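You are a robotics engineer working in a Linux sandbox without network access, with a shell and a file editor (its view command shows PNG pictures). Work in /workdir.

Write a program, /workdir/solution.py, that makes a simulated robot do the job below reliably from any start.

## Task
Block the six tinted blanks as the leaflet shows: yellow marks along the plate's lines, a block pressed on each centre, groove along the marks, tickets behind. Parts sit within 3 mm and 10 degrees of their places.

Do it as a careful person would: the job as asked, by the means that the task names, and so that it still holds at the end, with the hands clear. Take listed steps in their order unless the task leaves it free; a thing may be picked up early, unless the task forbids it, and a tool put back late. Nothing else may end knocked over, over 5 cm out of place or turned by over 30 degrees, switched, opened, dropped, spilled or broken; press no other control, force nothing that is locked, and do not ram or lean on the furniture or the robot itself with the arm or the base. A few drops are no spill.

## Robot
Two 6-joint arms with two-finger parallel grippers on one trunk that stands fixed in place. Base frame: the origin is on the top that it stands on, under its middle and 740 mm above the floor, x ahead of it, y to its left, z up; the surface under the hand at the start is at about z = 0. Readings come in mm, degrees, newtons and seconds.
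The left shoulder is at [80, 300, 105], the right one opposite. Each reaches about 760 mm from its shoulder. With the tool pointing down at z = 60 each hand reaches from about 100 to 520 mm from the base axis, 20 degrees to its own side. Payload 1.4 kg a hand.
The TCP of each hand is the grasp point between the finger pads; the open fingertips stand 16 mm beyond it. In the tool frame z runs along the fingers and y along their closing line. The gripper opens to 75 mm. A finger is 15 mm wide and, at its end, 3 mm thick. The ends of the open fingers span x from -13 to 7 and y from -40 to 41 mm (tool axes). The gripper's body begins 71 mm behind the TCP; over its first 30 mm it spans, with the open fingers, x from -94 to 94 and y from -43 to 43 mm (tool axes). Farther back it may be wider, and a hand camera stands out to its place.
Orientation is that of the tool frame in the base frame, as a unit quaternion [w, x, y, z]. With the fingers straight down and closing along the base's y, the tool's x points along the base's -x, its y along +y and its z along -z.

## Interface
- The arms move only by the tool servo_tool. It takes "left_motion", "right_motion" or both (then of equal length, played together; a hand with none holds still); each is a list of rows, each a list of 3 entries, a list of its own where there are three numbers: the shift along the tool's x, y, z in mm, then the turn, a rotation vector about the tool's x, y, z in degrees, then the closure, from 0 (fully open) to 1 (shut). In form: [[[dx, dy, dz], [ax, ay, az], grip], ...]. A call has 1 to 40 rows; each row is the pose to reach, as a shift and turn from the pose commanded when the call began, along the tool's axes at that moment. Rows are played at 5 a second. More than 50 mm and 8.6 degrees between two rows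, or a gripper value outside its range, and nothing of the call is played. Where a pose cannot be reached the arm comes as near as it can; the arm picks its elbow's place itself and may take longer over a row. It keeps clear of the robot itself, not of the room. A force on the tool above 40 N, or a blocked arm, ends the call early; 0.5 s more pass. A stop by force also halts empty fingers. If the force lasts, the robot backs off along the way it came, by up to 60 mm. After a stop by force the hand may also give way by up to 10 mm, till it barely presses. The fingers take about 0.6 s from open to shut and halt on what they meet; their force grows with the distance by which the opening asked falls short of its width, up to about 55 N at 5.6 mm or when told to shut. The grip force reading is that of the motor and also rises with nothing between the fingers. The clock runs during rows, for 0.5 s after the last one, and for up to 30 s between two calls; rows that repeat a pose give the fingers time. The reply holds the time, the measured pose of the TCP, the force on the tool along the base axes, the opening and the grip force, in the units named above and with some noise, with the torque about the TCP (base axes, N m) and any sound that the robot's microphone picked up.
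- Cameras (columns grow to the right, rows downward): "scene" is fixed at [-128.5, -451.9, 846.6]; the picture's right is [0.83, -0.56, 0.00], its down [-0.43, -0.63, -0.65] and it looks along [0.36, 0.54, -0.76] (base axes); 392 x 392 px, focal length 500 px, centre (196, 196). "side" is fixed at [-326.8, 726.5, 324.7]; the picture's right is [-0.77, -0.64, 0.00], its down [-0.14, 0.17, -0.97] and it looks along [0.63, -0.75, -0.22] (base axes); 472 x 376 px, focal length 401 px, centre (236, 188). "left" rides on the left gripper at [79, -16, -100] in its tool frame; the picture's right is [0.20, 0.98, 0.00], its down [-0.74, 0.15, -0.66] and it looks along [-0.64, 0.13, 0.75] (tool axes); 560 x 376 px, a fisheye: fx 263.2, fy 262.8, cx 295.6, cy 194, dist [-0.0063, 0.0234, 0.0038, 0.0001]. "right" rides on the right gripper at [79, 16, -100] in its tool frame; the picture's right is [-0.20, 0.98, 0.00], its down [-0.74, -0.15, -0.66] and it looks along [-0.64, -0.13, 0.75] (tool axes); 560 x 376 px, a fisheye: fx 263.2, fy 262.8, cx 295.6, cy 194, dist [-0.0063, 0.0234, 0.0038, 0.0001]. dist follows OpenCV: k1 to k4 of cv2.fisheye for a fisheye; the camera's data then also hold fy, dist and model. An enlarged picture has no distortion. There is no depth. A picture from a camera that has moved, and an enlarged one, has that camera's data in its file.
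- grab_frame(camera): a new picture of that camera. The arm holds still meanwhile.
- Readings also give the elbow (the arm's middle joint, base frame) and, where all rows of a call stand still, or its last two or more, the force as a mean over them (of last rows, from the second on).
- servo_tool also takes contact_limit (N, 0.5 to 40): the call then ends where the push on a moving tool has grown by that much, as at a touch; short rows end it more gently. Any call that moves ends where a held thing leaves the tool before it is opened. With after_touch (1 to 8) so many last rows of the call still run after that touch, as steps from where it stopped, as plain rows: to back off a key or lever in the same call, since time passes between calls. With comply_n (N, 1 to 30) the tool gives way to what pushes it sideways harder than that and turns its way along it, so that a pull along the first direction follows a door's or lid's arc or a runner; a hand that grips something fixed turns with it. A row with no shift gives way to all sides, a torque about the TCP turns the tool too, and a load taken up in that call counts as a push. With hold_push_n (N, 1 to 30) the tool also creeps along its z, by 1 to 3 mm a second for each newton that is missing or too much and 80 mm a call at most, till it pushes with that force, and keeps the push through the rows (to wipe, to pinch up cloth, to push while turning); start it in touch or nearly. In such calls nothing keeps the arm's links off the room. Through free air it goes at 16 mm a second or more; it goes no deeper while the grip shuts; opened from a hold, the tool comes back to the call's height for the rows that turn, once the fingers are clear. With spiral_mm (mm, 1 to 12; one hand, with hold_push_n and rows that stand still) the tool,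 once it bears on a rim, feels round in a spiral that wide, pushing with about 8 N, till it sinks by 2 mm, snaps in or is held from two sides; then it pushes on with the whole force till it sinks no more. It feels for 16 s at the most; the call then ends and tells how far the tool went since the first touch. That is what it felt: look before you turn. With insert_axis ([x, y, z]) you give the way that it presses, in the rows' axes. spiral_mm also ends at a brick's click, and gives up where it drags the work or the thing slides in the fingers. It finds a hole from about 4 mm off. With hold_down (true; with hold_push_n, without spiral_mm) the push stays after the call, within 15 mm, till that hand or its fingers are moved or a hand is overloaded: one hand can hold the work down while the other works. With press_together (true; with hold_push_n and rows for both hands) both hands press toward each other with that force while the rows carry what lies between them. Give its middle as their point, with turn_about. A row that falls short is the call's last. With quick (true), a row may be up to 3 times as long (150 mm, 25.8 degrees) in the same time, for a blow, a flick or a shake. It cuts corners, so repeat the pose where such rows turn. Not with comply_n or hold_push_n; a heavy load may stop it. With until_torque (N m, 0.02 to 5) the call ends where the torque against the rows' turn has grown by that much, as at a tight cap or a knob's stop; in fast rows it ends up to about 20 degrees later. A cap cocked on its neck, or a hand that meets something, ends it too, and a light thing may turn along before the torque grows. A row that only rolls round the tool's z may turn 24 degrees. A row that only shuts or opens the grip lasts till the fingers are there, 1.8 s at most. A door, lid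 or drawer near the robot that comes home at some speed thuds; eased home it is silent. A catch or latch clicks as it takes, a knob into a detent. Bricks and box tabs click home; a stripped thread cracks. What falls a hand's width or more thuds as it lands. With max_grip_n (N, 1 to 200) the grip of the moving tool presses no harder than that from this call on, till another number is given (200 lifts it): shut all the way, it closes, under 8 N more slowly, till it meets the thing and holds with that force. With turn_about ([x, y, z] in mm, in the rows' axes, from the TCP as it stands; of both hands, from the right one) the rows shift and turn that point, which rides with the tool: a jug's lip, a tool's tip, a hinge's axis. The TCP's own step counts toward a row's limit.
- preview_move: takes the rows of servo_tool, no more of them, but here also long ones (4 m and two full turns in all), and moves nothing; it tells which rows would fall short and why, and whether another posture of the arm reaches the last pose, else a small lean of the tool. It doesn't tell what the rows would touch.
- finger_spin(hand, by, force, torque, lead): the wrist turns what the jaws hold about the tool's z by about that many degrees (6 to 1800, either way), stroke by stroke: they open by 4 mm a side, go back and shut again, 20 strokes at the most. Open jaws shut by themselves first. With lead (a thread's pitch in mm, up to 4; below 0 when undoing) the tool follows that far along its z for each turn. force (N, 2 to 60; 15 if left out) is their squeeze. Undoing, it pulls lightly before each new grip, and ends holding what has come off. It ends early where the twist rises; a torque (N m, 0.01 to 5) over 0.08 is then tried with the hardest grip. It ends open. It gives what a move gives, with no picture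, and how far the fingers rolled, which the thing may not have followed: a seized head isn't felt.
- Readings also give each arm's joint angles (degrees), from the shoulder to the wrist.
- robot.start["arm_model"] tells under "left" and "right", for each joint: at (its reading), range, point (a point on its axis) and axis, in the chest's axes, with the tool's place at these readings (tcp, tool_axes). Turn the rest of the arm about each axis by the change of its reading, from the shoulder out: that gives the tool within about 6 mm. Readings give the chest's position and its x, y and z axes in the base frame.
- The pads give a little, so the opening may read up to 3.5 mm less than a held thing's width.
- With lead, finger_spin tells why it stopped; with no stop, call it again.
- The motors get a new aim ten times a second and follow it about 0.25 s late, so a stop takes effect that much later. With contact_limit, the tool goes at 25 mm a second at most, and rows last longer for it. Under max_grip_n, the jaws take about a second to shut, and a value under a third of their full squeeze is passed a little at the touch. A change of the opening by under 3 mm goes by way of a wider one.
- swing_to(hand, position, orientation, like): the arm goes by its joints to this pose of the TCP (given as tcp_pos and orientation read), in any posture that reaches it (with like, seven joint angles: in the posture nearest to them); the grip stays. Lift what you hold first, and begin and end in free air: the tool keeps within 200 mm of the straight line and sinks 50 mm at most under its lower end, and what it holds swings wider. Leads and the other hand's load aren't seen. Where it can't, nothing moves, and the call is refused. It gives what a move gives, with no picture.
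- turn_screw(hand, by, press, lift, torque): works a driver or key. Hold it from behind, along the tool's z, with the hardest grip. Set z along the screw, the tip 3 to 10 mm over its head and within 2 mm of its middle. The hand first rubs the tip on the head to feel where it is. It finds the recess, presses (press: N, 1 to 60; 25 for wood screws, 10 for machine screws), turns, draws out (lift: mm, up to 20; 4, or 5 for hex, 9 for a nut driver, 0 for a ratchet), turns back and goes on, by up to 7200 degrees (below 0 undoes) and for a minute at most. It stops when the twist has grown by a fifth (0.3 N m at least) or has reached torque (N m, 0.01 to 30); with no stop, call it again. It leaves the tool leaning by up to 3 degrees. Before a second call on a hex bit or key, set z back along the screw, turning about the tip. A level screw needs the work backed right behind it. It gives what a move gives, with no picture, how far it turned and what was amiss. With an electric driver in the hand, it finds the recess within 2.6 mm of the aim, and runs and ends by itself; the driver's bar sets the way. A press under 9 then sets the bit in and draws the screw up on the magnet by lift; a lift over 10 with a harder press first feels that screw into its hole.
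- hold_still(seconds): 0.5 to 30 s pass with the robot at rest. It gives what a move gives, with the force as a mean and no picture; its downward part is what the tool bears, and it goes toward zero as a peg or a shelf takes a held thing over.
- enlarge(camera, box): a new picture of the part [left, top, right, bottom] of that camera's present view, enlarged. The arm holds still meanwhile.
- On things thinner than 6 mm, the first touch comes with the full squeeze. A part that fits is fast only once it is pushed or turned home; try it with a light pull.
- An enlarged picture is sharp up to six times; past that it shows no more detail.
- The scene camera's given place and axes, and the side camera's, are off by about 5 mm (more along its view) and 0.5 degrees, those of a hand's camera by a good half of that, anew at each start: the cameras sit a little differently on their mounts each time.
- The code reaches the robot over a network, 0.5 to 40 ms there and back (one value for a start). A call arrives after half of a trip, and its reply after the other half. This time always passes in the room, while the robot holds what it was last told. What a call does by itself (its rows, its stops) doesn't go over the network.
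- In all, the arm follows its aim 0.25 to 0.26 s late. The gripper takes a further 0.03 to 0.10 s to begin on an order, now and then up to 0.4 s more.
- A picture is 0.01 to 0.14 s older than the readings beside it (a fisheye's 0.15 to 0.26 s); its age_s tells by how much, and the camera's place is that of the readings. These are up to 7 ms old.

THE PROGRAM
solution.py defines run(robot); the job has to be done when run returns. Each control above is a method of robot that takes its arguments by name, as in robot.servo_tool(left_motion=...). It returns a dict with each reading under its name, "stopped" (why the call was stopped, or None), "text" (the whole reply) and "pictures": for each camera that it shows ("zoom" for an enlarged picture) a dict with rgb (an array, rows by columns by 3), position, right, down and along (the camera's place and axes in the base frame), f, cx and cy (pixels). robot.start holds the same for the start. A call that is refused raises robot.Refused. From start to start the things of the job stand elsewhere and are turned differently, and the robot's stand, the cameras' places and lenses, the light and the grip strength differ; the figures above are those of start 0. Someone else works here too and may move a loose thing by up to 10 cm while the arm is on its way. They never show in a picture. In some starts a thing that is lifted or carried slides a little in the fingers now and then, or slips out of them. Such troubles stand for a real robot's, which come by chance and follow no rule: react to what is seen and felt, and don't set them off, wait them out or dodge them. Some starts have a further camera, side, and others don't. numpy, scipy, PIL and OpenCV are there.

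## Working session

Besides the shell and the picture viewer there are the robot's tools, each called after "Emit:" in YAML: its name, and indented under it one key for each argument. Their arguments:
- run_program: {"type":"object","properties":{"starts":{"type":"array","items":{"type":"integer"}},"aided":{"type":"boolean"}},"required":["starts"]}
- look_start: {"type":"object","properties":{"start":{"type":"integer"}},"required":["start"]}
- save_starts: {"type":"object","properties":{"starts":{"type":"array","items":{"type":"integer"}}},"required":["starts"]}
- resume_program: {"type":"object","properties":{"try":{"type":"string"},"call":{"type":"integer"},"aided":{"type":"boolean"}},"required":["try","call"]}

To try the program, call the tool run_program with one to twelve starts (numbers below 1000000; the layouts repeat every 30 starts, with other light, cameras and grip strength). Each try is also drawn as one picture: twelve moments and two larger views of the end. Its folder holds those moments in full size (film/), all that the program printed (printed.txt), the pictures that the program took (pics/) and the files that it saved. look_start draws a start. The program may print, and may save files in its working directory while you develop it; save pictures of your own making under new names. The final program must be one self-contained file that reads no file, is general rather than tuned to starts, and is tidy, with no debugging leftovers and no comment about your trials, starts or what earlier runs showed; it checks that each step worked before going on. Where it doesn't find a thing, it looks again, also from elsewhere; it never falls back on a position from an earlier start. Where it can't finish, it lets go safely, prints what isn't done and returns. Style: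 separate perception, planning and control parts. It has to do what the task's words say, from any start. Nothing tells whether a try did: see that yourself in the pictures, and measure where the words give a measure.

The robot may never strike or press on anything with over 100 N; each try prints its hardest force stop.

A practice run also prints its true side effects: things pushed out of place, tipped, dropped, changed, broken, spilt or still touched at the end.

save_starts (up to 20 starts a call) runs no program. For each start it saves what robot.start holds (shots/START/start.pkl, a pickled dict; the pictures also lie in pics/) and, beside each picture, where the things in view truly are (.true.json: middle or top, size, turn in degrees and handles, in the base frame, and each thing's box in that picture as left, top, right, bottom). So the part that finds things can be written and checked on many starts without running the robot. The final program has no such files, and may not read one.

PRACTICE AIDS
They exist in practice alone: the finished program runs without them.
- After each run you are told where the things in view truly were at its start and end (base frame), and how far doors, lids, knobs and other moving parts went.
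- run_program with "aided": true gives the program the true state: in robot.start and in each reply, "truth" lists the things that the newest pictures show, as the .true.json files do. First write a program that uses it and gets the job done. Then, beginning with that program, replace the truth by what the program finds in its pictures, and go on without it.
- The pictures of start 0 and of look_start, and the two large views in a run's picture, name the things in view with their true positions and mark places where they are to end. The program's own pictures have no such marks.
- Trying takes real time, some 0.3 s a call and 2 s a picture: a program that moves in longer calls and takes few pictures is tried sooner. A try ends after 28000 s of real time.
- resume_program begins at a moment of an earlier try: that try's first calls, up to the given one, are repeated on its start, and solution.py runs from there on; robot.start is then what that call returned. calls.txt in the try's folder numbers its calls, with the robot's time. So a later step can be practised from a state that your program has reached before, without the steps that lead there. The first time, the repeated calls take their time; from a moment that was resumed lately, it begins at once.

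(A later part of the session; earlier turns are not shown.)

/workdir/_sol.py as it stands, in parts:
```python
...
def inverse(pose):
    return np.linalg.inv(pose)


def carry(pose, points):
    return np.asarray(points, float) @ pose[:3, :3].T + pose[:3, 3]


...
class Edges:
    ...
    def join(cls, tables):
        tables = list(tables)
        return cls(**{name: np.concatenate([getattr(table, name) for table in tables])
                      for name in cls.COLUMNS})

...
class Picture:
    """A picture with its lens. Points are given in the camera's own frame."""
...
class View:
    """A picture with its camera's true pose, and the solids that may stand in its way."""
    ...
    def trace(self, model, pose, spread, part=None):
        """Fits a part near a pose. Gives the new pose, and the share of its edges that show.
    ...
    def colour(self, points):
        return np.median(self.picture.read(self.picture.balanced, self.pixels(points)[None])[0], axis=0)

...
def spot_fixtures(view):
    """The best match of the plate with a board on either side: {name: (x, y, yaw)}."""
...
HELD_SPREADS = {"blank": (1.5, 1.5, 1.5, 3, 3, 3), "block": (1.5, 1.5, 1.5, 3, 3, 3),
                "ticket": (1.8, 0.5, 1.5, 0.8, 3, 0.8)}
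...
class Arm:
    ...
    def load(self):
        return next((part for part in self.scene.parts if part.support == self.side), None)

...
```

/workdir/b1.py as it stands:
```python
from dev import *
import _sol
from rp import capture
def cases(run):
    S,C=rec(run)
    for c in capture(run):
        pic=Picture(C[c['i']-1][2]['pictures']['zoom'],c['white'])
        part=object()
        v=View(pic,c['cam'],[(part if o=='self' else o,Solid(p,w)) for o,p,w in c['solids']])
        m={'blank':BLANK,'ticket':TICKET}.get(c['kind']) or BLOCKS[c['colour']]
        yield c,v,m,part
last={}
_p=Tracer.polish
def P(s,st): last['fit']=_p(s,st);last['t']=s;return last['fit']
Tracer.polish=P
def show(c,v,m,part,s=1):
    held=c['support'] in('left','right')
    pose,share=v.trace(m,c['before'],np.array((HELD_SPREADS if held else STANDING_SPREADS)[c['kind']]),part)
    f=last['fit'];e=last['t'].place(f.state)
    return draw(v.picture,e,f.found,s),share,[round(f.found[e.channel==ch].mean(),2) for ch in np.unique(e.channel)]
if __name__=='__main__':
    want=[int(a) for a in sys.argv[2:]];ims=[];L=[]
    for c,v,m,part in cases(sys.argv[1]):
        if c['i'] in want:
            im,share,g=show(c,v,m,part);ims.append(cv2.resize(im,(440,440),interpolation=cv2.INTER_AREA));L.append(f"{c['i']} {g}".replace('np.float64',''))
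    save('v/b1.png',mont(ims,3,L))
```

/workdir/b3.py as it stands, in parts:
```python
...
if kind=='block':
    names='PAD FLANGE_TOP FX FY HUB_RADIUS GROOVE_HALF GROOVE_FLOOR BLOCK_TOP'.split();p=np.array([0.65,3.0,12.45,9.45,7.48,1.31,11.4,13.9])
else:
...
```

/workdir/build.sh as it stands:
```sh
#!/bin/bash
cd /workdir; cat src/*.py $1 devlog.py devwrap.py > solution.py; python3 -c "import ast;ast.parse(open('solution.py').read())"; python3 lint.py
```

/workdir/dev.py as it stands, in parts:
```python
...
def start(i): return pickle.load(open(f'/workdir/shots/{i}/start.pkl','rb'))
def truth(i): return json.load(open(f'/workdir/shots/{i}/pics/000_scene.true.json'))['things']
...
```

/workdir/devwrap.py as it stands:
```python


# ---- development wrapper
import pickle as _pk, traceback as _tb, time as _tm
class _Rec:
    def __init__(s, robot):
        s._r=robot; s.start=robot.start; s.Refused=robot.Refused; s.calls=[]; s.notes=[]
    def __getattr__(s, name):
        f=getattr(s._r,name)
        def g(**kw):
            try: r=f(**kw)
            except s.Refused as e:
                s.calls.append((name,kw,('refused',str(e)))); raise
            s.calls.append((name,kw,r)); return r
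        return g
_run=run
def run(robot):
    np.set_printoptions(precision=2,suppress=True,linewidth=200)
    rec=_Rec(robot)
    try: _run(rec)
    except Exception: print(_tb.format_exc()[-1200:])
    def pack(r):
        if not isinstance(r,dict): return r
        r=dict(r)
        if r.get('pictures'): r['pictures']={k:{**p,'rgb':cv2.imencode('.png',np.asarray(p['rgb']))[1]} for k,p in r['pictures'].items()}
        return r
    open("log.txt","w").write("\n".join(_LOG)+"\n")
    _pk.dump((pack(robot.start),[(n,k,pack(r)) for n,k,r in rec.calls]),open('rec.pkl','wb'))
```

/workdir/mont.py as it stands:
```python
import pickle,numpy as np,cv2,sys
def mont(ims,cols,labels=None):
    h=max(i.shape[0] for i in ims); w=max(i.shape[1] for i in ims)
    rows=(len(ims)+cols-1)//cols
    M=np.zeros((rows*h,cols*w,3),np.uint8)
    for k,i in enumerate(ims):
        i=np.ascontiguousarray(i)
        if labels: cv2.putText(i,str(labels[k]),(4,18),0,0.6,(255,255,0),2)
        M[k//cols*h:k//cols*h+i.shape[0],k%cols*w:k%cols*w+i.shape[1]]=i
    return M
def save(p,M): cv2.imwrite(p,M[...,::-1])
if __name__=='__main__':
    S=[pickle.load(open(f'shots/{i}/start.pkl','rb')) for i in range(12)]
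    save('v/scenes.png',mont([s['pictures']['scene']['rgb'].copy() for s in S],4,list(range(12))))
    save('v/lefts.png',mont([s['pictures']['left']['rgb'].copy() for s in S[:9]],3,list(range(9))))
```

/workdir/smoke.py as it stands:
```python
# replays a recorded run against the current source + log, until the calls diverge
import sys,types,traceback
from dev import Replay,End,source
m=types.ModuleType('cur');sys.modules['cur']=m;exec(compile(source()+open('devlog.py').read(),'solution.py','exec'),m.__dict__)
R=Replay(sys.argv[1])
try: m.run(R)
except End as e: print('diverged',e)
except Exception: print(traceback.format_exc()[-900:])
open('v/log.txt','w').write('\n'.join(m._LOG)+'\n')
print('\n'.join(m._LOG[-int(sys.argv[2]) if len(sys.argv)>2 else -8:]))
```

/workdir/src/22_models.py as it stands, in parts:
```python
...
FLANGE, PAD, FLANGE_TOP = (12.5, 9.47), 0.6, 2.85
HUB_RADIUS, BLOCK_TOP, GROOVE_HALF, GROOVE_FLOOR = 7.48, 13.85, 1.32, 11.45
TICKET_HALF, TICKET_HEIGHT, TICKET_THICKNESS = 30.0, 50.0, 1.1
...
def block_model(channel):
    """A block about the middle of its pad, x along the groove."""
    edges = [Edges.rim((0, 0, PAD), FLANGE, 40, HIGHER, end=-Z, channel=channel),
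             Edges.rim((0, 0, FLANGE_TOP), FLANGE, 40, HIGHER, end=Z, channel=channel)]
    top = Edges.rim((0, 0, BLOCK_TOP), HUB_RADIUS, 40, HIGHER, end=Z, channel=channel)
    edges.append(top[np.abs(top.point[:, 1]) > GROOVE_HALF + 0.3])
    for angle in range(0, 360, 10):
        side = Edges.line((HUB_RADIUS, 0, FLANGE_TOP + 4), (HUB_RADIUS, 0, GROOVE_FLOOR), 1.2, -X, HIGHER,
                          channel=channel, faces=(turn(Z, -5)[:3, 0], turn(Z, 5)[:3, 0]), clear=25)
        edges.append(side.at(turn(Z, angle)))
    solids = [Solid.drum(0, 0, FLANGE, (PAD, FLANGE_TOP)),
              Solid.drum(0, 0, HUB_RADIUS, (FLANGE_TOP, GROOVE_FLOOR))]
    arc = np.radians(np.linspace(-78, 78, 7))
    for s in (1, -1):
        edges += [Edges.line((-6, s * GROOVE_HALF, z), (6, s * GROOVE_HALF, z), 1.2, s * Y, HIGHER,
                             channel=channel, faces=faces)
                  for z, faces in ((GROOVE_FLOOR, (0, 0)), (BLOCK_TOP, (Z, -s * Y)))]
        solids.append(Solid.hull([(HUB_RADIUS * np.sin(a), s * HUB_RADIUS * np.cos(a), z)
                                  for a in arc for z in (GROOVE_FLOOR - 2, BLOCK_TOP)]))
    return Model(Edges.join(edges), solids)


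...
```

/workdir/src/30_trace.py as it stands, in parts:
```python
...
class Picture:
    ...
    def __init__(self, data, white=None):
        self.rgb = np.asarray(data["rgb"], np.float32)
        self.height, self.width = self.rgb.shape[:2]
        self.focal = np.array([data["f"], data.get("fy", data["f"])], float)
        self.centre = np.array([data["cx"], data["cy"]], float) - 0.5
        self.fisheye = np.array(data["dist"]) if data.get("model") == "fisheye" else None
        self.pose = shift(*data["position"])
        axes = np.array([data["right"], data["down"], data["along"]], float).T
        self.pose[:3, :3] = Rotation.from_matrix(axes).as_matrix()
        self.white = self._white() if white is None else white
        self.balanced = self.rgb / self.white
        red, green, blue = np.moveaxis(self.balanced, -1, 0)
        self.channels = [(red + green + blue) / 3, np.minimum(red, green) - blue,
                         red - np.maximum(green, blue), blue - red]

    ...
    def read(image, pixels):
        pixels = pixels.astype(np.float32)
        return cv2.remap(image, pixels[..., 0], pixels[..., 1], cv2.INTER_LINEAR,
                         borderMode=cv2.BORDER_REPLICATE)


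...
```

```bash
cd /workdir && cat > b4.py <<'E'
from b1 import *
for run in sys.argv[1:]:
    out='';prev=None
    for c,v,m,part in cases(run):
        if c['kind']!='block': continue
        if c['support'] in('left','right'):
            local=prev if prev is not None else inverse(c['hand'])@c['before']
            pose,share=v.trace(m,c['hand']@local,np.array(HELD_SPREADS['block']),part)
            new=inverse(c['hand'])@pose
            out+=('\n' if prev is None else ' ')+f"{c['i']}:{share:.2f}"+str(carry(new,(0,0,10)).round(1)).replace('  ',' ')
            prev=new
        else: prev=None
    print(run,'\n'.join(l[:150] for l in out.split('\n')))
E
python3 b4.py 019_start33 019_start30; python3 -c "
import pickle;print(pickle.load(open('plates.pkl','rb'))[26])"; python3 - <<'E'
from dev import *
print([(t['name'],t['centre']) for t in truth(26) if 'block' not in t['name']])
p=Picture(start(26)['pictures']['scene']);print(spot_fixtures(View(p,p.pose,[])))
E
```

```text
019_start33 
226:0.81[ 0.4 0.1 13.1] 229:0.81[ 0.7 0.3 13.4] 232:0.81[ 0.4 0. 13.1] 236:0.81[ 0.3 0. 13.2]
253:0.80[-0.3 0.4 11.3] 256:0.80[-0.2 0.4 11.2] 259:0.80[-0.2 0.4 11.1] 269:0.80[-0.1 0.4 11. ] 273:0.78[-0.1 0.4 10.9]
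290:0.78[ 0.7 0.1 11.7] 293:0.81[ 0.5 -0.2 12.2] 296:0.80[ 0.5 0.1 12.1] 302:0.81[ 0.5 -0.1 12. ]
328:0.51[ 2.7 0. 12.8] 331:0.53[ 2.7 0. 12.8]
349:0.52[ 2.2 0.2 14.8] 352:0.56[ 2.1 0.1 14.8]
387:0.57[ 1.7 -0.1 14.9] 390:0.53[ 1.6 -0.1 15. ]
415:0.62[ 3.4 0.3 15.4] 418:0.61[ 3.3 0.2 15.3]
439:0.83[ 1.2 0.4 14.3] 442:1.00[ 1.5 0.2 13.5] 445:1.00[ 1.7 0.1 13.2] 452:1.00[ 1.9 0.2 12.9] 460:0.98[ 2.1 0.1 12.7] 463:1.00[ 2. -0. 12.4] 473:1.0
501:0.79[-0.2 0.2 12.1] 504:0.78[-0.2 0.3 12.1] 507:0.79[-0.  0.4 11.9] 511:0.80[-0.2 0.3 11.9]
528:0.98[ 2.6 0. 14.1] 531:0.88[ 2.5 -0.1 14.3] 534:0.88[ 2.6 -0.1 14.3] 544:0.87[ 1.7 0.4 13.8] 554:0.92[ 2.9 -0.1 14.4] 564:0.90[ 2.6 -0.1 14.1] 574
019_start30 
230:1.00[-0.  0.3 11.5] 233:1.00[-0.4 0.5 12. ] 236:1.00[-0.2 0.4 11.8] 241:1.00[-0.3 0.4 11.9]
258:1.00[-0.5 0.5 11.3] 261:1.00[-0.4 0.3 11.2] 264:1.00[-0.4 0.3 11.2] 267:1.00[-0.3 0. 11.3]
285:0.78[-1.9 0.6 12.8] 288:0.78[-1.6 0.6 13. ] 291:0.78[-1.7 0.6 13. ] 294:0.78[-1.7 0.7 13. ]
321:0.76[-0.1 0. 10.4] 324:0.76[-0.  0.2 10.4] 327:0.76[ 0.  0.1 10.2] 337:0.76[-0.4 0.1 10.2] 343:0.78[-0.3 -0.1 10.4]
368:0.84[ 2.2 0.2 15.6] 371:0.92[ 2.  0.4 16. ] 374:0.85[ 2.2 0.5 16. ]
394:0.69[-2.2 0.1 11.1] 398:0.77[-2.2 0.1 11.1] 401:0.77[-2.  0.1 11. ] 409:0.77[-2.  0.1 10.9] 419:0.72[-2.1 0.3 10.8]
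(np.float64(355.0), np.float64(92.5), 0)
[('tinted blank', [259.0, 254.0, 24.0]), ('tinted blank', [432.0, -123.0, 24.0]), ('job ticket', [438.0, 339.0, 33.0]), ('tinted blank', [263.0, -102.0, 24.0]), ('tinted blank', [344.0, 263.0, 24.0]), ('job ticket', [473.0, 342.0, 33.0]), ('tinted blank', [428.0, 272.0, 24.0]), ('tinted blank', [348.0, -112.0, 24.0]), ('job ticket', [369.0, 331.0, 33.0]), ('right safety lens', [358.0, -306.0, 23.0])]
{'plate': (np.float64(285.0), np.float64(92.5), np.int64(0)), 'left board': (np.float64(345.0), np.float64(267.5), np.int64(6)), 'right board': (np.float64(352.5), np.float64(-100.0), np.int64(-6))}
```

```bash
cd /workdir && python3 b1.py 019_start33 328 387 226 && cp v/b1.png v/b1a.png && python3 - <<'E'
from b1 import *
for c,v,m,part in cases('019_start33'):
    if c['i']==328:
        pose,share=v.trace(m,c['before'],np.array(HELD_SPREADS['block']),part)
        for n,p in (('top',(0,4,13.8)),('top2',(0,-4,13.8)),('flange',(10,0,2.8)),('flange2',(-10,0,2.8))): print(n,v.colour(carry(pose,[p])))
        print(v.picture.white,v.picture.balanced[470,280],v.picture.balanced[450,160])
E
```

```text
top [0.11 0.14 0.24]
top2 [0.13 0.15 0.24]
flange [0.07 0.19 0.43]
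flange2 [0.23 0.23 0.22]
[154. 148. 141.] [0.6  0.71 0.74] [0.27 0.26 0.26]
```

View /workdir/v/b1a.png

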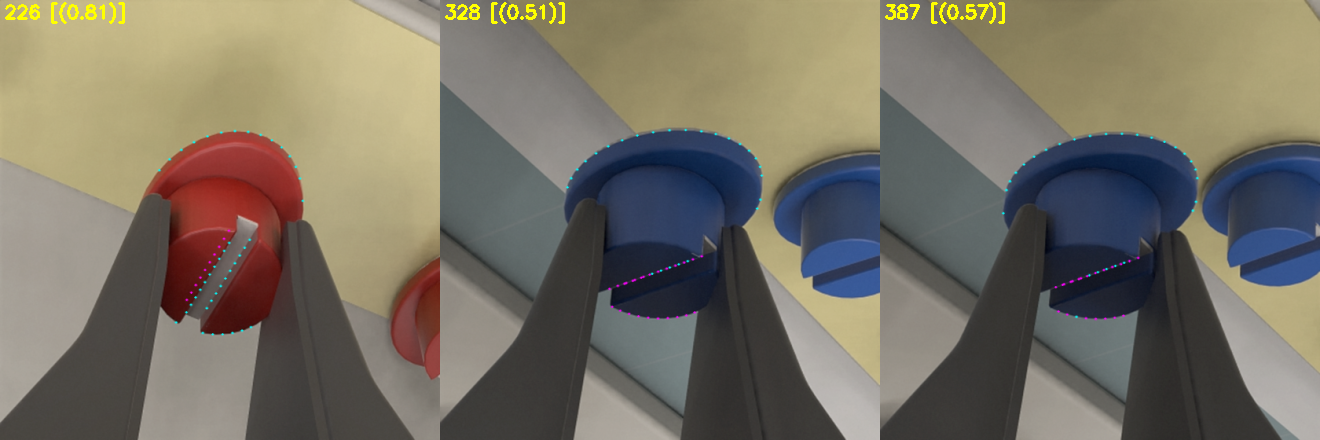

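```bash
cd /workdir && python3 - <<'E'
def sub(fn,a,b):
    s=open(fn).read(); assert s.count(a)==1,(fn,a,s.count(a)); open(fn,'w').write(s.replace(a,b))
sub('src/30_trace.py','red - np.maximum(green, blue), blue - red]','red - 1.3 * np.maximum(green, blue), blue - 1.3 * red]')
sub('src/22_models.py','((GROOVE_FLOOR, (0, 0)), (BLOCK_TOP, (Z, -s * Y)))','((GROOVE_FLOOR, (-Z, -s * Y)), (BLOCK_TOP, (Z, -s * Y)))')
E
sed -i 's/p=np.array(\[0.65,3.0,12.45,9.45,7.48,1.31,11.4,13.9\])/p=np.array([0.6,2.85,12.5,9.47,7.48,1.32,11.45,13.85])/' b3.py
python3 b4.py 019_start33 019_start30 018 | cut -c1-120 > v/a.txt & python3 b3.py block; wait; cat v/a.txt
```

```text
59
{'PAD': 0.45, 'FLANGE_TOP': 2.7, 'FX': 12.51, 'FY': 9.47, 'HUB_RADIUS': 7.45, 'GROOVE_HALF': 1.4, 'GROOVE_FLOOR': 11.15, 'BLOCK_TOP': 13.77} sd [0.41 0.38 0.05 0.04 0.03 0.03 0.37 0.35] share [0.77 0.8  0.93] dz -0.05 0.39
{'PAD': 0.31, 'FLANGE_TOP': 2.57, 'FX': 12.52, 'FY': 9.48, 'HUB_RADIUS': 7.45, 'GROOVE_HALF': 1.43, 'GROOVE_FLOOR': 10.98, 'BLOCK_TOP': 13.67} sd [0.41 0.38 0.05 0.04 0.03 0.03 0.37 0.35] share [0.77 0.8  0.93] dz 0.01 0.38
019_start33 
226:1.00[ 0.4 0.1 13.1] 229:1.00[ 0.7 0.2 13.4] 232:1.00[ 0.4 0. 13.2] 236:1.00[ 0.3 -0. 13.2]
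253:0.76[-0.2 0.1 11.1] 256:0.74[-0.2 0.1 11.1] 259:0.74[-0.1 0.1 11. ] 269:0.74[-0.  0.1 10.9] 273:0.74[-0.1 0.1 10.8]
290:1.00[ 0.7 0.1 11.6] 293:1.00[ 0.5 -0.2 12.2] 296:1.00[ 0.5 0. 12. ] 302:1.00[ 0.5 -0.1 12. ]
328:0.88[ 2.7 -0. 12.8] 331:0.84[ 2.6 0. 12.9]
349:0.81[ 2.  0.2 15. ] 352:0.85[ 1.9 0.1 15.1]
387:0.86[ 1.6 -0.1 15.1] 390:0.90[ 1.5 -0.1 15.2]
415:0.84[ 3.4 0.2 15.2] 418:0.82[ 3.4 0.1 15.1]
439:1.00[ 1.5 0.2 13.6] 442:1.00[ 1.7 0.1 13.2] 445:1.00[ 1.7 0.1 13.1] 452:1.00[ 1.9 0.2 12.9] 460:1.00[ 2.  0.1 12.8] 
501:0.76[ 0. -0.2 12. ] 504:0.69[ 0. -0.1 12. ] 507:0.72[ 0.2 -0. 11.9] 511:0.73[ 0.1 -0.1 11.8]
528:1.00[ 2.7 0. 14. ] 531:0.96[ 2.5 -0. 14.2] 534:0.90[ 2.6 -0.1 14.3] 544:0.91[ 1.7 0.5 13.7] 554:0.98[ 2.8 -0. 14.5] 
019_start30 
230:1.00[ 0.  0.3 11.4] 233:1.00[-0.4 0.5 11.9] 236:1.00[-0.2 0.4 11.8] 241:1.00[-0.3 0.4 11.8]
258:1.00[-0.5 0.4 11.2] 261:1.00[-0.4 0.3 11.2] 264:0.97[-0.4 0.3 11.1] 267:1.00[-0.3 -0. 11.2]
285:0.74[-1.8 0.3 12.5] 288:0.76[-1.6 0.3 12.8] 291:0.76[-1.7 0.3 12.9] 294:0.75[-1.7 0.3 12.9]
321:0.73[ 0.1 0.4 10.1] 324:0.70[ 0.3 0.4 10. ] 327:0.72[ 0.3 0.3 10. ] 337:0.72[-0.1 0.3 9.8] 343:0.72[0.2 0.2 9.8]
368:0.98[ 2.2 0.2 15.6] 371:1.00[ 2.1 0.3 15.6] 374:0.85[ 2.3 0.4 15.7]
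394:0.76[-1.8 -0.4 10.7] 398:0.74[-1.7 -0.3 10.6] 401:0.74[-1.7 -0.3 10.6] 409:0.74[-1.7 -0.4 10.7] 419:0.74[-1.6 -0.2 1
018 
247:1.00[-0. -0. 10.3] 250:1.00[ 0. -0.1 10.3] 253:1.00[ 0. -0.1 10.3] 257:1.00[ 0.1 -0.2 10.3]
275:1.00[-0.5 -0. 11.4] 278:0.97[-0.5 -0.2 11.5] 281:0.97[-0.5 -0.1 11.5] 285:1.00[-0.5 -0. 11.5]
302:1.00[-0.5 0. 13.2] 305:1.00[-0.4 -0. 13.2] 308:1.00[-0.4 -0.1 13.3] 317:1.00[-0.6 0.2 13.2] 324:1.00[-0.4 -0.1 13.3]
353:1.00[ 0.  0. 13.7] 356:0.98[ 0.2 -0.1 13.4] 359:1.00[ 0.3 -0.1 13.3]
382:1.00[ 0.7 -0.2 12.4] 386:1.00[ 0.5 0. 12.3] 389:0.95[ 0.1 0.5 12.4] 396:0.96[ 0.5 0. 12.4] 401:1.00[ 0.6 -0. 12.3]
419:1.00[-0.6 -0.1 12.2] 423:0.95[-0.2 0.1 12.2] 426:0.93[-0.2 -0. 12.3] 430:0.98[-0.2 -0. 12.1]Traceback (most recent call last):
  File "/workdir/b3.py", line 17, in <module>
    D=np.array([(model(p+0.02*e,'red').edges.point-M['red'].edges.point)/0.02 for e in np.eye(n)])
                 ~~~~~~~~~~~~~~~~~~~~~~~~~~~~~~~~~^~~~~~~~~~~~~~~~~~~~~
ValueError: operands could not be broadcast together with shapes (296,3) (300,3) 
```

```bash
cd /workdir && sed -i 's/= 7.48, 13.85, 1.32, 11.45/= 7.47, 13.85, 1.42, 11.25/' src/22_models.py && ./build.sh && python3 smoke.py 019_start43 3 && cat > sm.py <<'E'
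# sm.py prefix : one summary per run
import glob,re,sys,numpy as np
for d in sorted(glob.glob(f'/workdir/runs/{sys.argv[1]}*')):
    try: L=open(d+'/log.txt').read().split('\n')
    except OSError: continue
    at={'blank':[],'block':[]};sh={}
    for l in L:
        m=re.search(r'al ([\d.]+) (blank|block|ticket) ([\d.]+)',l)
        if m:
            sh.setdefault('al',[]).append(float(m[1]));sh.setdefault(m[2],[]).append(float(m[3]))
            a=re.search(r'AT\[(.*?)\]',l)
            if a and m[2] in at: v=list(map(float,a[1].split()));at[m[2]].append(f'{np.hypot(*v[:2]):.1f}')
    taps=sum(int(m[1]) for l in L if (m:=re.search(r'nudge (\d+)x',l)))
    print(d.split('/')[-1],'taps',taps,'min',*[f'{k} {min(v):.2f}' for k,v in sh.items()],'| blank',*at['blank'],'| block',*at['block'])
    for l in L:
        if l.startswith(('!!','STOCK','PUT')) or 'failed' in l or ' False' in l: print('    ',l[:150])
E
```

```text
unused globals [] unused methods []
diverged (19, 'enlarge')
  id #17 ticket [347 447 8] grey -0.00 0.97
  id #18 ticket [417 448 8] grey -0.01 1.00
  id #19 ticket [452 448 8] NO 0.00
```

Emit:
run_program:
  starts: [63,64,65,72,73,84,86,88,66,74]

```text
start 63: the program ran to its end; ended at 985 s after 961 calls; force stops 0; side effects: none; picture: runs/020_start63/film.png
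truly, at the start (base frame, mm): tinted blank middle [252.0, 287.0, 24.0], turned -56.0 degrees; edging block middle [238.0, 364.0, 16.0], turned -91.0 degrees; tinted blank middle [455.0, -113.0, 24.0], turned -140.0 degrees; edging block middle [270.0, -188.0, 16.0], turned -90.0 degrees; job ticket middle [440.0, 349.0, 33.0], turned -91.0 degrees; tinted blank middle [285.0, -111.0, 24.0], turned -10.0 degrees; edging block middle [283.0, 363.0, 16.0], turned -91.0 degrees; tinted blank middle [337.0, 285.0, 24.0], turned -116.0 degrees; edging block middle [315.0, -189.0, 16.0], turned -90.0 degrees; job ticket middle [475.0, 348.0, 33.0], turned -91.0 degrees; tinted blank middle [422.0, 284.0, 24.0], turned -31.0 degrees; edging block middle [333.0, 349.0, 16.0], turned 75.0 degrees; tinted blank middle [370.0, -112.0, 24.0], turned -70.0 degrees; edging block middle [360.0, -189.0, 16.0], turned -90.0 degrees; job ticket middle [370.0, 350.0, 33.0], turned -91.0 degrees; right safety lens middle [358.0, -306.0, 23.0], turned -90.0 degrees
truly, at the end (base frame, mm): tinted blank middle [393.0, 165.0, 26.0], turned -90.0 degrees; edging block middle [314.0, 166.0, 36.0], turned -90.0 degrees; tinted blank middle [314.0, 165.0, 26.0], turned -90.0 degrees; edging block middle [393.0, 85.0, 36.0], turned -90.0 degrees; job ticket middle [453.0, 6.0, 35.0], turned -90.0 degrees; tinted blank middle [393.0, 85.0, 26.0], turned 90.0 degrees; edging block middle [312.0, 6.0, 36.0], turned -91.0 degrees; tinted blank middle [313.0, 85.0, 26.0], turned -90.0 degrees; edging block middle [393.0, 165.0, 36.0], turned -91.0 degrees; job ticket middle [453.0, 166.0, 35.0], turned -90.0 degrees; tinted blank middle [312.0, 6.0, 26.0], turned -91.0 degrees; edging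 block middle [312.0, 86.0, 36.0], turned 90.0 degrees; tinted blank middle [393.0, 4.0, 26.0], turned -90.0 degrees; edging block middle [393.0, 4.0, 36.0], turned 90.0 degrees; job ticket middle [452.0, 85.0, 35.0], turned -90.0 degrees; blank board middle [347.0, 319.0, 11.0], turned -91.0 degrees
truly, parts that move: teal right temple turns from 0 (shut) to 89 (open) degrees: 0 at the start, 0 to 0 on the way, 0 at the end; left frame hinge turns from 0 (shut) to 80 (open) degrees: 0 at the start, 0 to 0 on the way, 0 at the end
Trying again for the green ticket: the green ticket could not be steered over its place

start 64: the program ran to its end; ended at 618 s after 601 calls; force stops 0; side effects: none; picture: runs/020_start64/film.png
truly, at the start (base frame, mm): tinted blank middle [256.0, 262.0, 24.0], turned -50.0 degrees; edging block middle [222.0, 354.0, 16.0], turned 90.0 degrees; tinted blank middle [460.0, -122.0, 24.0], turned -136.0 degrees; edging block middle [281.0, -212.0, 16.0], turned -86.0 degrees; job ticket middle [437.0, 343.0, 33.0], turned -85.0 degrees; tinted blank middle [290.0, -134.0, 24.0], turned -6.0 degrees; edging block middle [279.0, 341.0, 16.0], turned -85.0 degrees; tinted blank middle [340.0, 269.0, 24.0], turned -110.0 degrees; edging block middle [326.0, -208.0, 16.0], turned -86.0 degrees; job ticket middle [472.0, 346.0, 33.0], turned -85.0 degrees; tinted blank middle [425.0, 277.0, 24.0], turned -25.0 degrees; edging block middle [324.0, 345.0, 16.0], turned -85.0 degrees; tinted blank middle [375.0, -128.0, 24.0], turned -66.0 degrees; edging block middle [371.0, -205.0, 16.0], turned -86.0 degrees; job ticket middle [367.0, 337.0, 33.0], turned -85.0 degrees; right safety lens middle [358.0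, -306.0, 23.0], turned -90.0 degrees
truly, at the end (base frame, mm): tinted blank middle [392.0, 165.0, 26.0], turned -90.0 degrees; edging block middle [313.0, 4.0, 36.0], turned 91.0 degrees; tinted blank middle [312.0, 165.0, 26.0], turned -90.0 degrees; edging block middle [393.0, 85.0, 36.0], turned -90.0 degrees; job ticket middle [453.0, 6.0, 35.0], turned -90.0 degrees; tinted blank middle [393.0, 85.0, 26.0], turned 90.0 degrees; edging block middle [312.0, 165.0, 36.0], turned -90.0 degrees; tinted blank middle [312.0, 86.0, 26.0], turned -90.0 degrees; edging block middle [393.0, 165.0, 36.0], turned -91.0 degrees; job ticket middle [453.0, 164.0, 35.0], turned -90.0 degrees; tinted blank middle [392.0, 6.0, 26.0], turned 90.0 degrees; edging block middle [312.0, 86.0, 36.0], turned -91.0 degrees; tinted blank middle [313.0, 4.0, 26.0], turned -90.0 degrees; edging block middle [393.0, 6.0, 36.0], turned 89.0 degrees; job ticket middle [453.0, 84.0, 35.0], turned -90.0 degrees; blank board middle [347.0, 304.0, 11.0], turned -85.0 degrees
truly, parts that move: left frame hinge turns from 0 (shut) to 80 (open) degrees: 0 at the start, 0 to 0 on the way, 0 at the end; teal right temple turns from 0 (shut) to 89 (open) degrees: 0 at the start, 0 to 0 on the way, 0 at the end

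start 65: the program ran to its end; ended at 705 s after 682 calls; force stops 0; side effects: none; picture: runs/020_start65/film.png
truly, at the start (base frame, mm): tinted blank middle [229.0, 226.0, 24.0], turned -51.0 degrees; edging block middle [210.0, 301.0, 16.0], turned -86.0 degrees; tinted blank middle [338.0, -150.0, 24.0], turned -146.0 degrees; edging block middle [127.0, -224.0, 16.0], turned 142.0 degrees; job ticket middle [412.0, 302.0, 33.0], turned -86.0 degrees; tinted blank middle [169.0, -131.0, 24.0], turned -16.0 degrees; edging block middle [255.0, 304.0, 16.0], turned -86.0 degrees; tinted blank middle [314.0, 231.0, 24.0], turned -111.0 degrees; edging block middle [175.0, -225.0, 16.0], turned 163.0 degrees; job ticket middle [447.0, 304.0, 33.0], turned -86.0 degrees; tinted blank middle [399.0, 236.0, 24.0], turned -26.0 degrees; edging block middle [300.0, 307.0, 16.0], turned -86.0 degrees; tinted blank middle [254.0, -141.0, 24.0], turned -76.0 degrees; edging block middle [235.0, -216.0, 16.0], turned -96.0 degrees; job ticket middle [342.0, 298.0, 33.0], turned -86.0 degrees; nose piece middle [401.0, -355.0, 14.0], turned -90.0 degrees
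truly, at the end (base frame, mm): tinted blank middle [343.0, 115.0, 26.0], turned -90.0 degrees; edging block middle [262.0, 115.0, 36.0], turned -91.0 degrees; tinted blank middle [263.0, 115.0, 26.0], turned -90.0 degrees; edging block middle [342.0, 117.0, 36.0], turned -90.0 degrees; job ticket middle [403.0, -45.0, 35.0], turned -90.0 degrees; tinted blank middle [343.0, 35.0, 26.0], turned 90.0 degrees; edging block middle [264.0, -44.0, 36.0], turned -92.0 degrees; tinted blank middle [264.0, 35.0, 26.0], turned -90.0 degrees; edging block middle [343.0, -43.0, 36.0], turned -91.0 degrees; job ticket middle [403.0, 115.0, 35.0], turned -90.0 degrees; tinted blank middle [263.0, -44.0, 26.0], turned 89.0 degrees; edging block middle [263.0, 35.0, 36.0], turned -90.0 degrees; tinted blank middle [343.0, -44.0, 26.0], turned -90.0 degrees; edging block middle [344.0, 34.0, 36.0], turned 89.0 degrees; job ticket middle [403.0, 36.0, 35.0], turned -90.0 degrees; blank board middle [321.0, 266.0, 11.0], turned -87.0 degrees
truly, parts that move: teal right temple turns from 0 (shut) to 89 (open) degrees: 0 at the start, 0 to 0 on the way, 0 at the end

start 72: the program ran to its end; ended at 1078 s after 988 calls; force stops 0; side effects: none; picture: runs/020_start72/film.png
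truly, at the start (base frame, mm): tinted blank middle [282.0, 213.0, 24.0], turned -50.0 degrees; edging block middle [260.0, 289.0, 16.0], turned -85.0 degrees; tinted blank middle [377.0, -148.0, 24.0], turned -145.0 degrees; edging block middle [187.0, -210.0, 16.0], turned -95.0 degrees; job ticket middle [462.0, 295.0, 33.0], turned -85.0 degrees; tinted blank middle [208.0, -134.0, 24.0], turned -15.0 degrees; edging block middle [305.0, 293.0, 16.0], turned -85.0 degrees; tinted blank middle [366.0, 221.0, 24.0], turned -110.0 degrees; edging block middle [229.0, -232.0, 16.0], turned -144.0 degrees; job ticket middle [497.0, 298.0, 33.0], turned -85.0 degrees; tinted blank middle [451.0, 229.0, 24.0], turned -25.0 degrees; edging block middle [350.0, 297.0, 16.0], turned -85.0 degrees; tinted blank middle [293.0, -141.0, 24.0], turned -75.0 degrees; edging block middle [276.0, -217.0, 16.0], turned -95.0 degrees; job ticket middle [393.0, 289.0, 33.0], turned -85.0 degrees; blank board middle [373.0, 256.0, 11.0], turned -85.0 degrees
truly, at the end (base frame, mm): tinted blank middle [392.0, 116.0, 26.0], turned -90.0 degrees; edging block middle [312.0, 114.0, 36.0], turned -90.0 degrees; tinted blank middle [312.0, 114.0, 26.0], turned -90.0 degrees; job ticket middle [453.0, 36.0, 35.0], turned -90.0 degrees; tinted blank middle [393.0, 35.0, 26.0], turned 91.0 degrees; edging block middle [312.0, -44.0, 36.0], turned -91.0 degrees; tinted blank middle [312.0, 34.0, 26.0], turned -90.0 degrees; edging block middle [394.0, -46.0, 36.0], turned 90.0 degrees; job ticket middle [453.0, 114.0, 35.0], turned -90.0 degrees; tinted blank middle [312.0, -44.0, 26.0], turned 89.0 degrees; edging block middle [311.0, 34.0, 36.0], turned -91.0 degrees; tinted blank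 middle [394.0, -46.0, 26.0], turned -90.0 degrees; edging block middle [392.0, 35.0, 36.0], turned 91.0 degrees; job ticket middle [453.0, -44.0, 35.0], turned -90.0 degrees; blank board middle [373.0, 256.0, 11.0], turned -85.0 degrees; left safety lens middle [288.0, -354.0, 23.0], turned -90.0 degrees
truly, parts that move: teal right temple turns from 0 (shut) to 89 (open) degrees: 0 at the start, 0 to 0 on the way, 0 at the end
Trying again for the brown ticket: the brown ticket could not be steered over its place
Trying again for the brown ticket: the brown ticket could not be steered over its place
Not done: the block on the back grey blank

start 73: the program ran to its end; ended at 613 s after 591 calls; force stops 0; side effects: none; picture: runs/020_start73/film.png
truly, at the start (base frame, mm): tinted blank middle [239.0, 379.0, 24.0], turned -56.0 degrees; edging block middle [210.0, 449.0, 16.0], turned -47.0 degrees; tinted blank middle [268.0, -18.0, 24.0], turned -140.0 degrees; edging block middle [83.0, -95.0, 16.0], turned -90.0 degrees; job ticket middle [427.0, 441.0, 33.0], turned -91.0 degrees; tinted blank middle [98.0, -18.0, 24.0], turned -10.0 degrees; edging block middle [270.0, 455.0, 16.0], turned -91.0 degrees; tinted blank middle [324.0, 378.0, 24.0], turned -116.0 degrees; edging block middle [128.0, -95.0, 16.0], turned -90.0 degrees; job ticket middle [462.0, 441.0, 33.0], turned -91.0 degrees; tinted blank middle [409.0, 376.0, 24.0], turned -31.0 degrees; edging block middle [315.0, 455.0, 16.0], turned -91.0 degrees; tinted blank middle [183.0, -18.0, 24.0], turned -70.0 degrees; edging block middle [173.0, -95.0, 16.0], turned -90.0 degrees; job ticket middle [357.0, 442.0, 33.0], turned -91.0 degrees; teal right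 temple middle [200.0, 629.0, 7.0], turned to 0.0 degrees (shut 0.0, open 89.0)
truly, at the end (base frame, mm): tinted blank middle [262.0, 264.0, 26.0], turned -90.0 degrees; edging block middle [262.0, 265.0, 36.0], turned -91.0 degrees; tinted blank middle [342.0, 265.0, 26.0], turned -90.0 degrees; edging block middle [341.0, 265.0, 36.0], turned -90.0 degrees; job ticket middle [403.0, 106.0, 35.0], turned -90.0 degrees; tinted blank middle [263.0, 184.0, 26.0], turned -90.0 degrees; edging block middle [262.0, 106.0, 36.0], turned 87.0 degrees; tinted blank middle [343.0, 185.0, 26.0], turned -90.0 degrees; edging block middle [343.0, 185.0, 36.0], turned -90.0 degrees; job ticket middle [403.0, 185.0, 35.0], turned -90.0 degrees; tinted blank middle [262.0, 106.0, 26.0], turned -91.0 degrees; edging block middle [263.0, 184.0, 36.0], turned 90.0 degrees; tinted blank middle [342.0, 105.0, 26.0], turned -90.0 degrees; edging block middle [342.0, 106.0, 36.0], turned -90.0 degrees; job ticket middle [403.0, 266.0, 35.0], turned -90.0 degrees; frame front middle [301.0, -385.0, 28.0], turned -90.0 degrees
truly, parts that move: teal right temple turns from 0 (shut) to 89 (open) degrees: 0 at the start, 0 to 0 on the way, 0 at the end; left frame hinge turns from 0 (shut) to 80 (open) degrees: 0 at the start, 0 to 0 on the way, 0 at the end
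Trying again for the block on the front brown blank: the left arm stopped: stopped in row 11 (left hand): the held thing left the tool; the commanded pose is now the measured one

start 84: the program ran to its end; ended at 1136 s after 1069 calls; force stops 0; side effects: none; picture: runs/020_start84/film.png
truly, at the start (base frame, mm): tinted blank middle [269.0, 232.0, 24.0], turned -61.0 degrees; edging block middle [262.0, 311.0, 16.0], turned -96.0 degrees; tinted blank middle [412.0, -169.0, 24.0], turned -147.0 degrees; edging block middle [219.0, -223.0, 16.0], turned -97.0 degrees; job ticket middle [461.0, 278.0, 33.0], turned -96.0 degrees; tinted blank middle [243.0, -149.0, 24.0], turned -17.0 degrees; edging block middle [306.0, 306.0, 16.0], turned -96.0 degrees; tinted blank middle [353.0, 224.0, 24.0], turned -121.0 degrees; edging block middle [264.0, -229.0, 16.0], turned -97.0 degrees; job ticket middle [496.0, 274.0, 33.0], turned -96.0 degrees; tinted blank middle [438.0, 215.0, 24.0], turned -36.0 degrees; edging block middle [351.0, 301.0, 16.0], turned -96.0 degrees; tinted blank middle [327.0, -159.0, 24.0], turned -77.0 degrees; edging block middle [308.0, -234.0, 16.0], turned -97.0 degrees; job ticket middle [392.0, 285.0, 33.0], turned -96.0 degrees; blank board middle [366.0, 256.0, 11.0], turned -96.0 degrees
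truly, at the end (base frame, mm): tinted blank middle [393.0, 116.0, 26.0], turned -90.0 degrees; edging block middle [312.0, -43.0, 36.0], turned 89.0 degrees; tinted blank middle [312.0, 115.0, 26.0], turned 90.0 degrees; edging block middle [393.0, 117.0, 36.0], turned -90.0 degrees; job ticket middle [453.0, 114.0, 35.0], turned -90.0 degrees; tinted blank middle [393.0, 35.0, 26.0], turned 90.0 degrees; edging block middle [312.0, 38.0, 36.0], turned -90.0 degrees; tinted blank middle [312.0, 36.0, 26.0], turned -90.0 degrees; edging block middle [393.0, -45.0, 36.0], turned 90.0 degrees; job ticket middle [453.0, -44.0, 35.0], turned -90.0 degrees; tinted blank middle [313.0, -45.0, 26.0], turned -91.0 degrees; edging block middle [313.0, 115.0, 36.0], turned -90.0 degrees; tinted blank middle [393.0, -46.0, 26.0], turned -90.0 degrees; edging block middle [394.0, 35.0, 36.0], turned 90.0 degrees; job ticket middle [453.0, 35.0, 35.0], turned -90.0 degrees; blank board middle [366.0, 256.0, 11.0], turned -96.0 degrees
truly, parts that move: teal right temple turns from 0 (shut) to 89 (open) degrees: 0 at the start, 0 to 0 on the way, 0 at the end
Trying again for the front green blank: the green blank is not where it was
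Trying again for the front green blank: the green blank is not where it was
Trying again for the green ticket: the green ticket could not be steered over its place
Not done: the brown ticket

start 86: the program ran to its end; ended at 673 s after 647 calls; force stops 0; side effects: none; picture: runs/020_start86/film.png
truly, at the start (base frame, mm): tinted blank middle [259.0, 254.0, 24.0], turned -49.0 degrees; edging block middle [236.0, 329.0, 16.0], turned -84.0 degrees; tinted blank middle [432.0, -123.0, 24.0], turned -147.0 degrees; edging block middle [239.0, -177.0, 16.0], turned -97.0 degrees; job ticket middle [438.0, 339.0, 33.0], turned -84.0 degrees; tinted blank middle [263.0, -102.0, 24.0], turned -17.0 degrees; edging block middle [281.0, 334.0, 16.0], turned -84.0 degrees; tinted blank middle [344.0, 263.0, 24.0], turned -109.0 degrees; edging block middle [284.0, -182.0, 16.0], turned -97.0 degrees; job ticket middle [473.0, 342.0, 33.0], turned -84.0 degrees; tinted blank middle [428.0, 272.0, 24.0], turned -24.0 degrees; edging block middle [339.0, 327.0, 16.0], turned 32.0 degrees; tinted blank middle [348.0, -112.0, 24.0], turned -77.0 degrees; edging block middle [329.0, -188.0, 16.0], turned -97.0 degrees; job ticket middle [369.0, 331.0, 33.0], turned -84.0 degrees; right safety lens middle [358.0, -306.0, 23.0], turned -90.0 degrees
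truly, at the end (base frame, mm): tinted blank middle [312.0, 166.0, 26.0], turned -90.0 degrees; edging block middle [313.0, 85.0, 36.0], turned -90.0 degrees; tinted blank middle [392.0, 165.0, 26.0], turned -90.0 degrees; job ticket middle [453.0, 6.0, 35.0], turned -90.0 degrees; tinted blank middle [393.0, 86.0, 26.0], turned 90.0 degrees; tinted blank middle [312.0, 85.0, 26.0], turned -90.0 degrees; edging block middle [393.0, 84.0, 36.0], turned -91.0 degrees; job ticket middle [454.0, 166.0, 35.0], turned -90.0 degrees; tinted blank middle [394.0, 5.0, 26.0], turned 90.0 degrees; edging block middle [314.0, 4.0, 36.0], turned -91.0 degrees; tinted blank middle [313.0, 5.0, 26.0], turned 89.0 degrees; edging block middle [394.0, 4.0, 36.0], turned -90.0 degrees; job ticket middle [452.0, 85.0, 35.0], turned -90.0 degrees; blank board middle [350.0, 298.0, 11.0], turned -84.0 degrees; left safety lens middle [288.0, -304.0, 23.0], turned -90.0 degrees; left frame hinge middle [366.0, -416.0, 42.0], turned to 0.0 degrees (shut 0.0, open 80.0)
truly, parts that move: teal right temple turns from 0 (shut) to 89 (open) degrees: 0 at the start, 0 to 0 on the way, 0 at the end; left frame hinge turns from 0 (shut) to 80 (open) degrees: 0 at the start, 0 to 0 on the way, 0 at the end
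Trying again for the block on the back grey blank: the fingers missed the blue block

start 88: the program did not end by itself; ended at 625 s after 594 calls; force stops 0; side effects: none; picture: runs/020_start88/film.png
truly, at the start (base frame, mm): tinted blank middle [274.0, 233.0, 24.0], turned -56.0 degrees; edging block middle [260.0, 311.0, 16.0], turned -91.0 degrees; tinted blank middle [333.0, -148.0, 24.0], turned -148.0 degrees; edging block middle [140.0, -200.0, 16.0], turned -98.0 degrees; job ticket middle [462.0, 296.0, 33.0], turned -91.0 degrees; tinted blank middle [165.0, -126.0, 24.0], turned -18.0 degrees; edging block middle [305.0, 310.0, 16.0], turned -91.0 degrees; tinted blank middle [359.0, 232.0, 24.0], turned -116.0 degrees; edging block middle [184.0, -206.0, 16.0], turned -98.0 degrees; job ticket middle [497.0, 295.0, 33.0], turned -91.0 degrees; tinted blank middle [444.0, 231.0, 24.0], turned -31.0 degrees; edging block middle [350.0, 309.0, 16.0], turned -91.0 degrees; tinted blank middle [249.0, -137.0, 24.0], turned -78.0 degrees; edging block middle [229.0, -212.0, 16.0], turned -98.0 degrees; job ticket middle [392.0, 297.0, 33.0], turned -91.0 degrees; blank board middle [370.0, 266.0, 11.0], turned -91.0 degrees
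truly, at the end (base frame, mm): tinted blank middle [312.0, 116.0, 26.0], turned -90.0 degrees; edging block middle [313.0, -45.0, 36.0], turned -91.0 degrees; tinted blank middle [392.0, 115.0, 26.0], turned -90.0 degrees; edging block middle [394.0, 35.0, 36.0], turned -90.0 degrees; job ticket middle [453.0, -44.0, 35.0], turned -90.0 degrees; tinted blank middle [394.0, 36.0, 26.0], turned -90.0 degrees; edging block middle [313.0, 36.0, 36.0], turned -90.0 degrees; tinted blank middle [313.0, 36.0, 26.0], turned -90.0 degrees; edging block middle [392.0, 116.0, 36.0], turned -90.0 degrees; job ticket middle [453.0, 115.0, 35.0], turned -90.0 degrees; tinted blank middle [313.0, -45.0, 26.0], turned 89.0 degrees; edging block middle [312.0, 115.0, 36.0], turned -90.0 degrees; tinted blank middle [392.0, -45.0, 26.0], turned -90.0 degrees; edging block middle [391.0, -45.0, 36.0], turned -91.0 degrees; job ticket middle [453.0, 36.0, 35.0], turned -90.0 degrees; blank board middle [370.0, 266.0, 11.0], turned -91.0 degrees
truly, parts that move: teal right temple turns from 0 (shut) to 89 (open) degrees: 0 at the start, 0 to 0 on the way, 0 at the end
Trying again for the front green blank: the green blank is not where it was

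start 66: the program ran to its end; ended at 609 s after 620 calls; force stops 0; side effects: none; picture: runs/020_start66/film.png
truly, at the start (base frame, mm): tinted blank middle [204.0, 589.0, 24.0], turned -56.0 degrees; edging block middle [190.0, 666.0, 16.0], turned -91.0 degrees; tinted blank middle [428.0, 168.0, 24.0], turned -141.0 degrees; edging block middle [224.0, 104.0, 16.0], turned -15.0 degrees; job ticket middle [392.0, 650.0, 33.0], turned -91.0 degrees; tinted blank middle [258.0, 172.0, 24.0], turned -11.0 degrees; edging block middle [233.0, 673.0, 16.0], turned 81.0 degrees; tinted blank middle [289.0, 587.0, 24.0], turned -116.0 degrees; edging block middle [286.0, 95.0, 16.0], turned -91.0 degrees; job ticket middle [427.0, 649.0, 33.0], turned -91.0 degrees; tinted blank middle [374.0, 585.0, 24.0], turned -31.0 degrees; edging block middle [280.0, 664.0, 16.0], turned -91.0 degrees; tinted blank middle [343.0, 170.0, 24.0], turned -71.0 degrees; edging block middle [331.0, 94.0, 16.0], turned -91.0 degrees; job ticket middle [322.0, 651.0, 33.0], turned -91.0 degrees; right frame hinge middle [366.0, -254.0, 42.0], turned to 0.0 degrees (shut 0.0, open 80.0)
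truly, at the end (base frame, mm): tinted blank middle [312.0, 464.0, 26.0], turned -90.0 degrees; edging block middle [311.0, 305.0, 36.0], turned 89.0 degrees; tinted blank middle [392.0, 464.0, 26.0], turned -90.0 degrees; edging block middle [392.0, 465.0, 36.0], turned -91.0 degrees; job ticket middle [453.0, 464.0, 35.0], turned -90.0 degrees; tinted blank middle [392.0, 385.0, 26.0], turned -90.0 degrees; edging block middle [311.0, 465.0, 36.0], turned 89.0 degrees; tinted blank middle [313.0, 383.0, 26.0], turned -90.0 degrees; edging block middle [393.0, 386.0, 36.0], turned -90.0 degrees; job ticket middle [453.0, 306.0, 35.0], turned -90.0 degrees; tinted blank middle [312.0, 305.0, 26.0], turned -91.0 degrees; edging block middle [313.0, 384.0, 36.0], turned -91.0 degrees; tinted blank middle [392.0, 305.0, 26.0], turned -90.0 degrees; edging block middle [391.0, 306.0, 36.0], turned -90.0 degrees; job ticket middle [453.0, 386.0, 35.0], turned -90.0 degrees; left side shield middle [270.0, -364.0, 29.0], turned -90.0 degrees
truly, parts that move: right frame hinge turns from 0 (shut) to 80 (open) degrees: 0 at the start, 0 to 0 on the way, 0 at the end

start 74: the program ran to its end; ended at 1644 s after 1694 calls; force stops 0; side effects: none; picture: runs/020_start74/film.png
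truly, at the start (base frame, mm): tinted blank middle [117.0, 559.0, 24.0], turned -52.0 degrees; edging block middle [98.0, 635.0, 16.0], turned -87.0 degrees; tinted blank middle [345.0, 199.0, 24.0], turned -130.0 degrees; edging block middle [175.0, 92.0, 16.0], turned -80.0 degrees; job ticket middle [301.0, 632.0, 33.0], turned -87.0 degrees; tinted blank middle [177.0, 170.0, 24.0], turned 0.0 degrees; edging block middle [134.0, 643.0, 16.0], turned 105.0 degrees; tinted blank middle [202.0, 563.0, 24.0], turned -112.0 degrees; edging block middle [220.0, 99.0, 16.0], turned -80.0 degrees; job ticket middle [336.0, 634.0, 33.0], turned -87.0 degrees; tinted blank middle [286.0, 567.0, 24.0], turned -27.0 degrees; edging block middle [188.0, 639.0, 16.0], turned -87.0 degrees; tinted blank middle [261.0, 184.0, 24.0], turned -60.0 degrees; edging block middle [264.0, 107.0, 16.0], turned -80.0 degrees; job ticket middle [231.0, 629.0, 33.0], turned -87.0 degrees; leaflet middle [540.0, 346.0, 133.0], turned -90.0 degrees
truly, at the end (base frame, mm): tinted blank middle [213.0, 463.0, 26.0], turned -90.0 degrees; edging block middle [212.0, 385.0, 36.0], turned 90.0 degrees; tinted blank middle [293.0, 464.0, 26.0], turned -89.0 degrees; edging block middle [292.0, 465.0, 36.0], turned -90.0 degrees; job ticket middle [355.0, 464.0, 41.0], turned -89.0 degrees; tinted blank middle [293.0, 385.0, 26.0], turned -90.0 degrees; edging block middle [213.0, 464.0, 36.0], turned 89.0 degrees; tinted blank middle [212.0, 384.0, 26.0], turned -91.0 degrees; edging block middle [293.0, 386.0, 36.0], turned -90.0 degrees; job ticket middle [335.0, 633.0, 33.0], turned -88.0 degrees; tinted blank middle [292.0, 305.0, 26.0], turned -90.0 degrees; edging block middle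 [213.0, 305.0, 36.0], turned -91.0 degrees; tinted blank middle [212.0, 305.0, 26.0], turned -91.0 degrees; edging block middle [292.0, 306.0, 36.0], turned 89.0 degrees; job ticket middle [230.0, 628.0, 33.0], turned -88.0 degrees; right frame hinge middle [266.0, -254.0, 42.0], turned to 0.0 degrees (shut 0.0, open 80.0)
truly, parts that move: right frame hinge turns from 0 (shut) to 80 (open) degrees: 0 at the start, 0 to 0 on the way, 0 at the end
Trying again for the green ticket: the green ticket is not where it was
Trying again for the green ticket: the green ticket is not where it was
Trying again for the green ticket: the green ticket is not where it was
Trying again for the green ticket: the green ticket does not go into its place
Trying again for the grey ticket: the grey ticket is not where it was
Trying again for the grey ticket: the grey ticket is not where it was
Trying again for the green ticket: the green ticket is not where it was
Trying again for the grey ticket: the grey ticket could not be steered over its place
Trying again for the grey ticket: the grey ticket could not be steered over its place
Not done: the brown ticket
Not done: the green ticket
```

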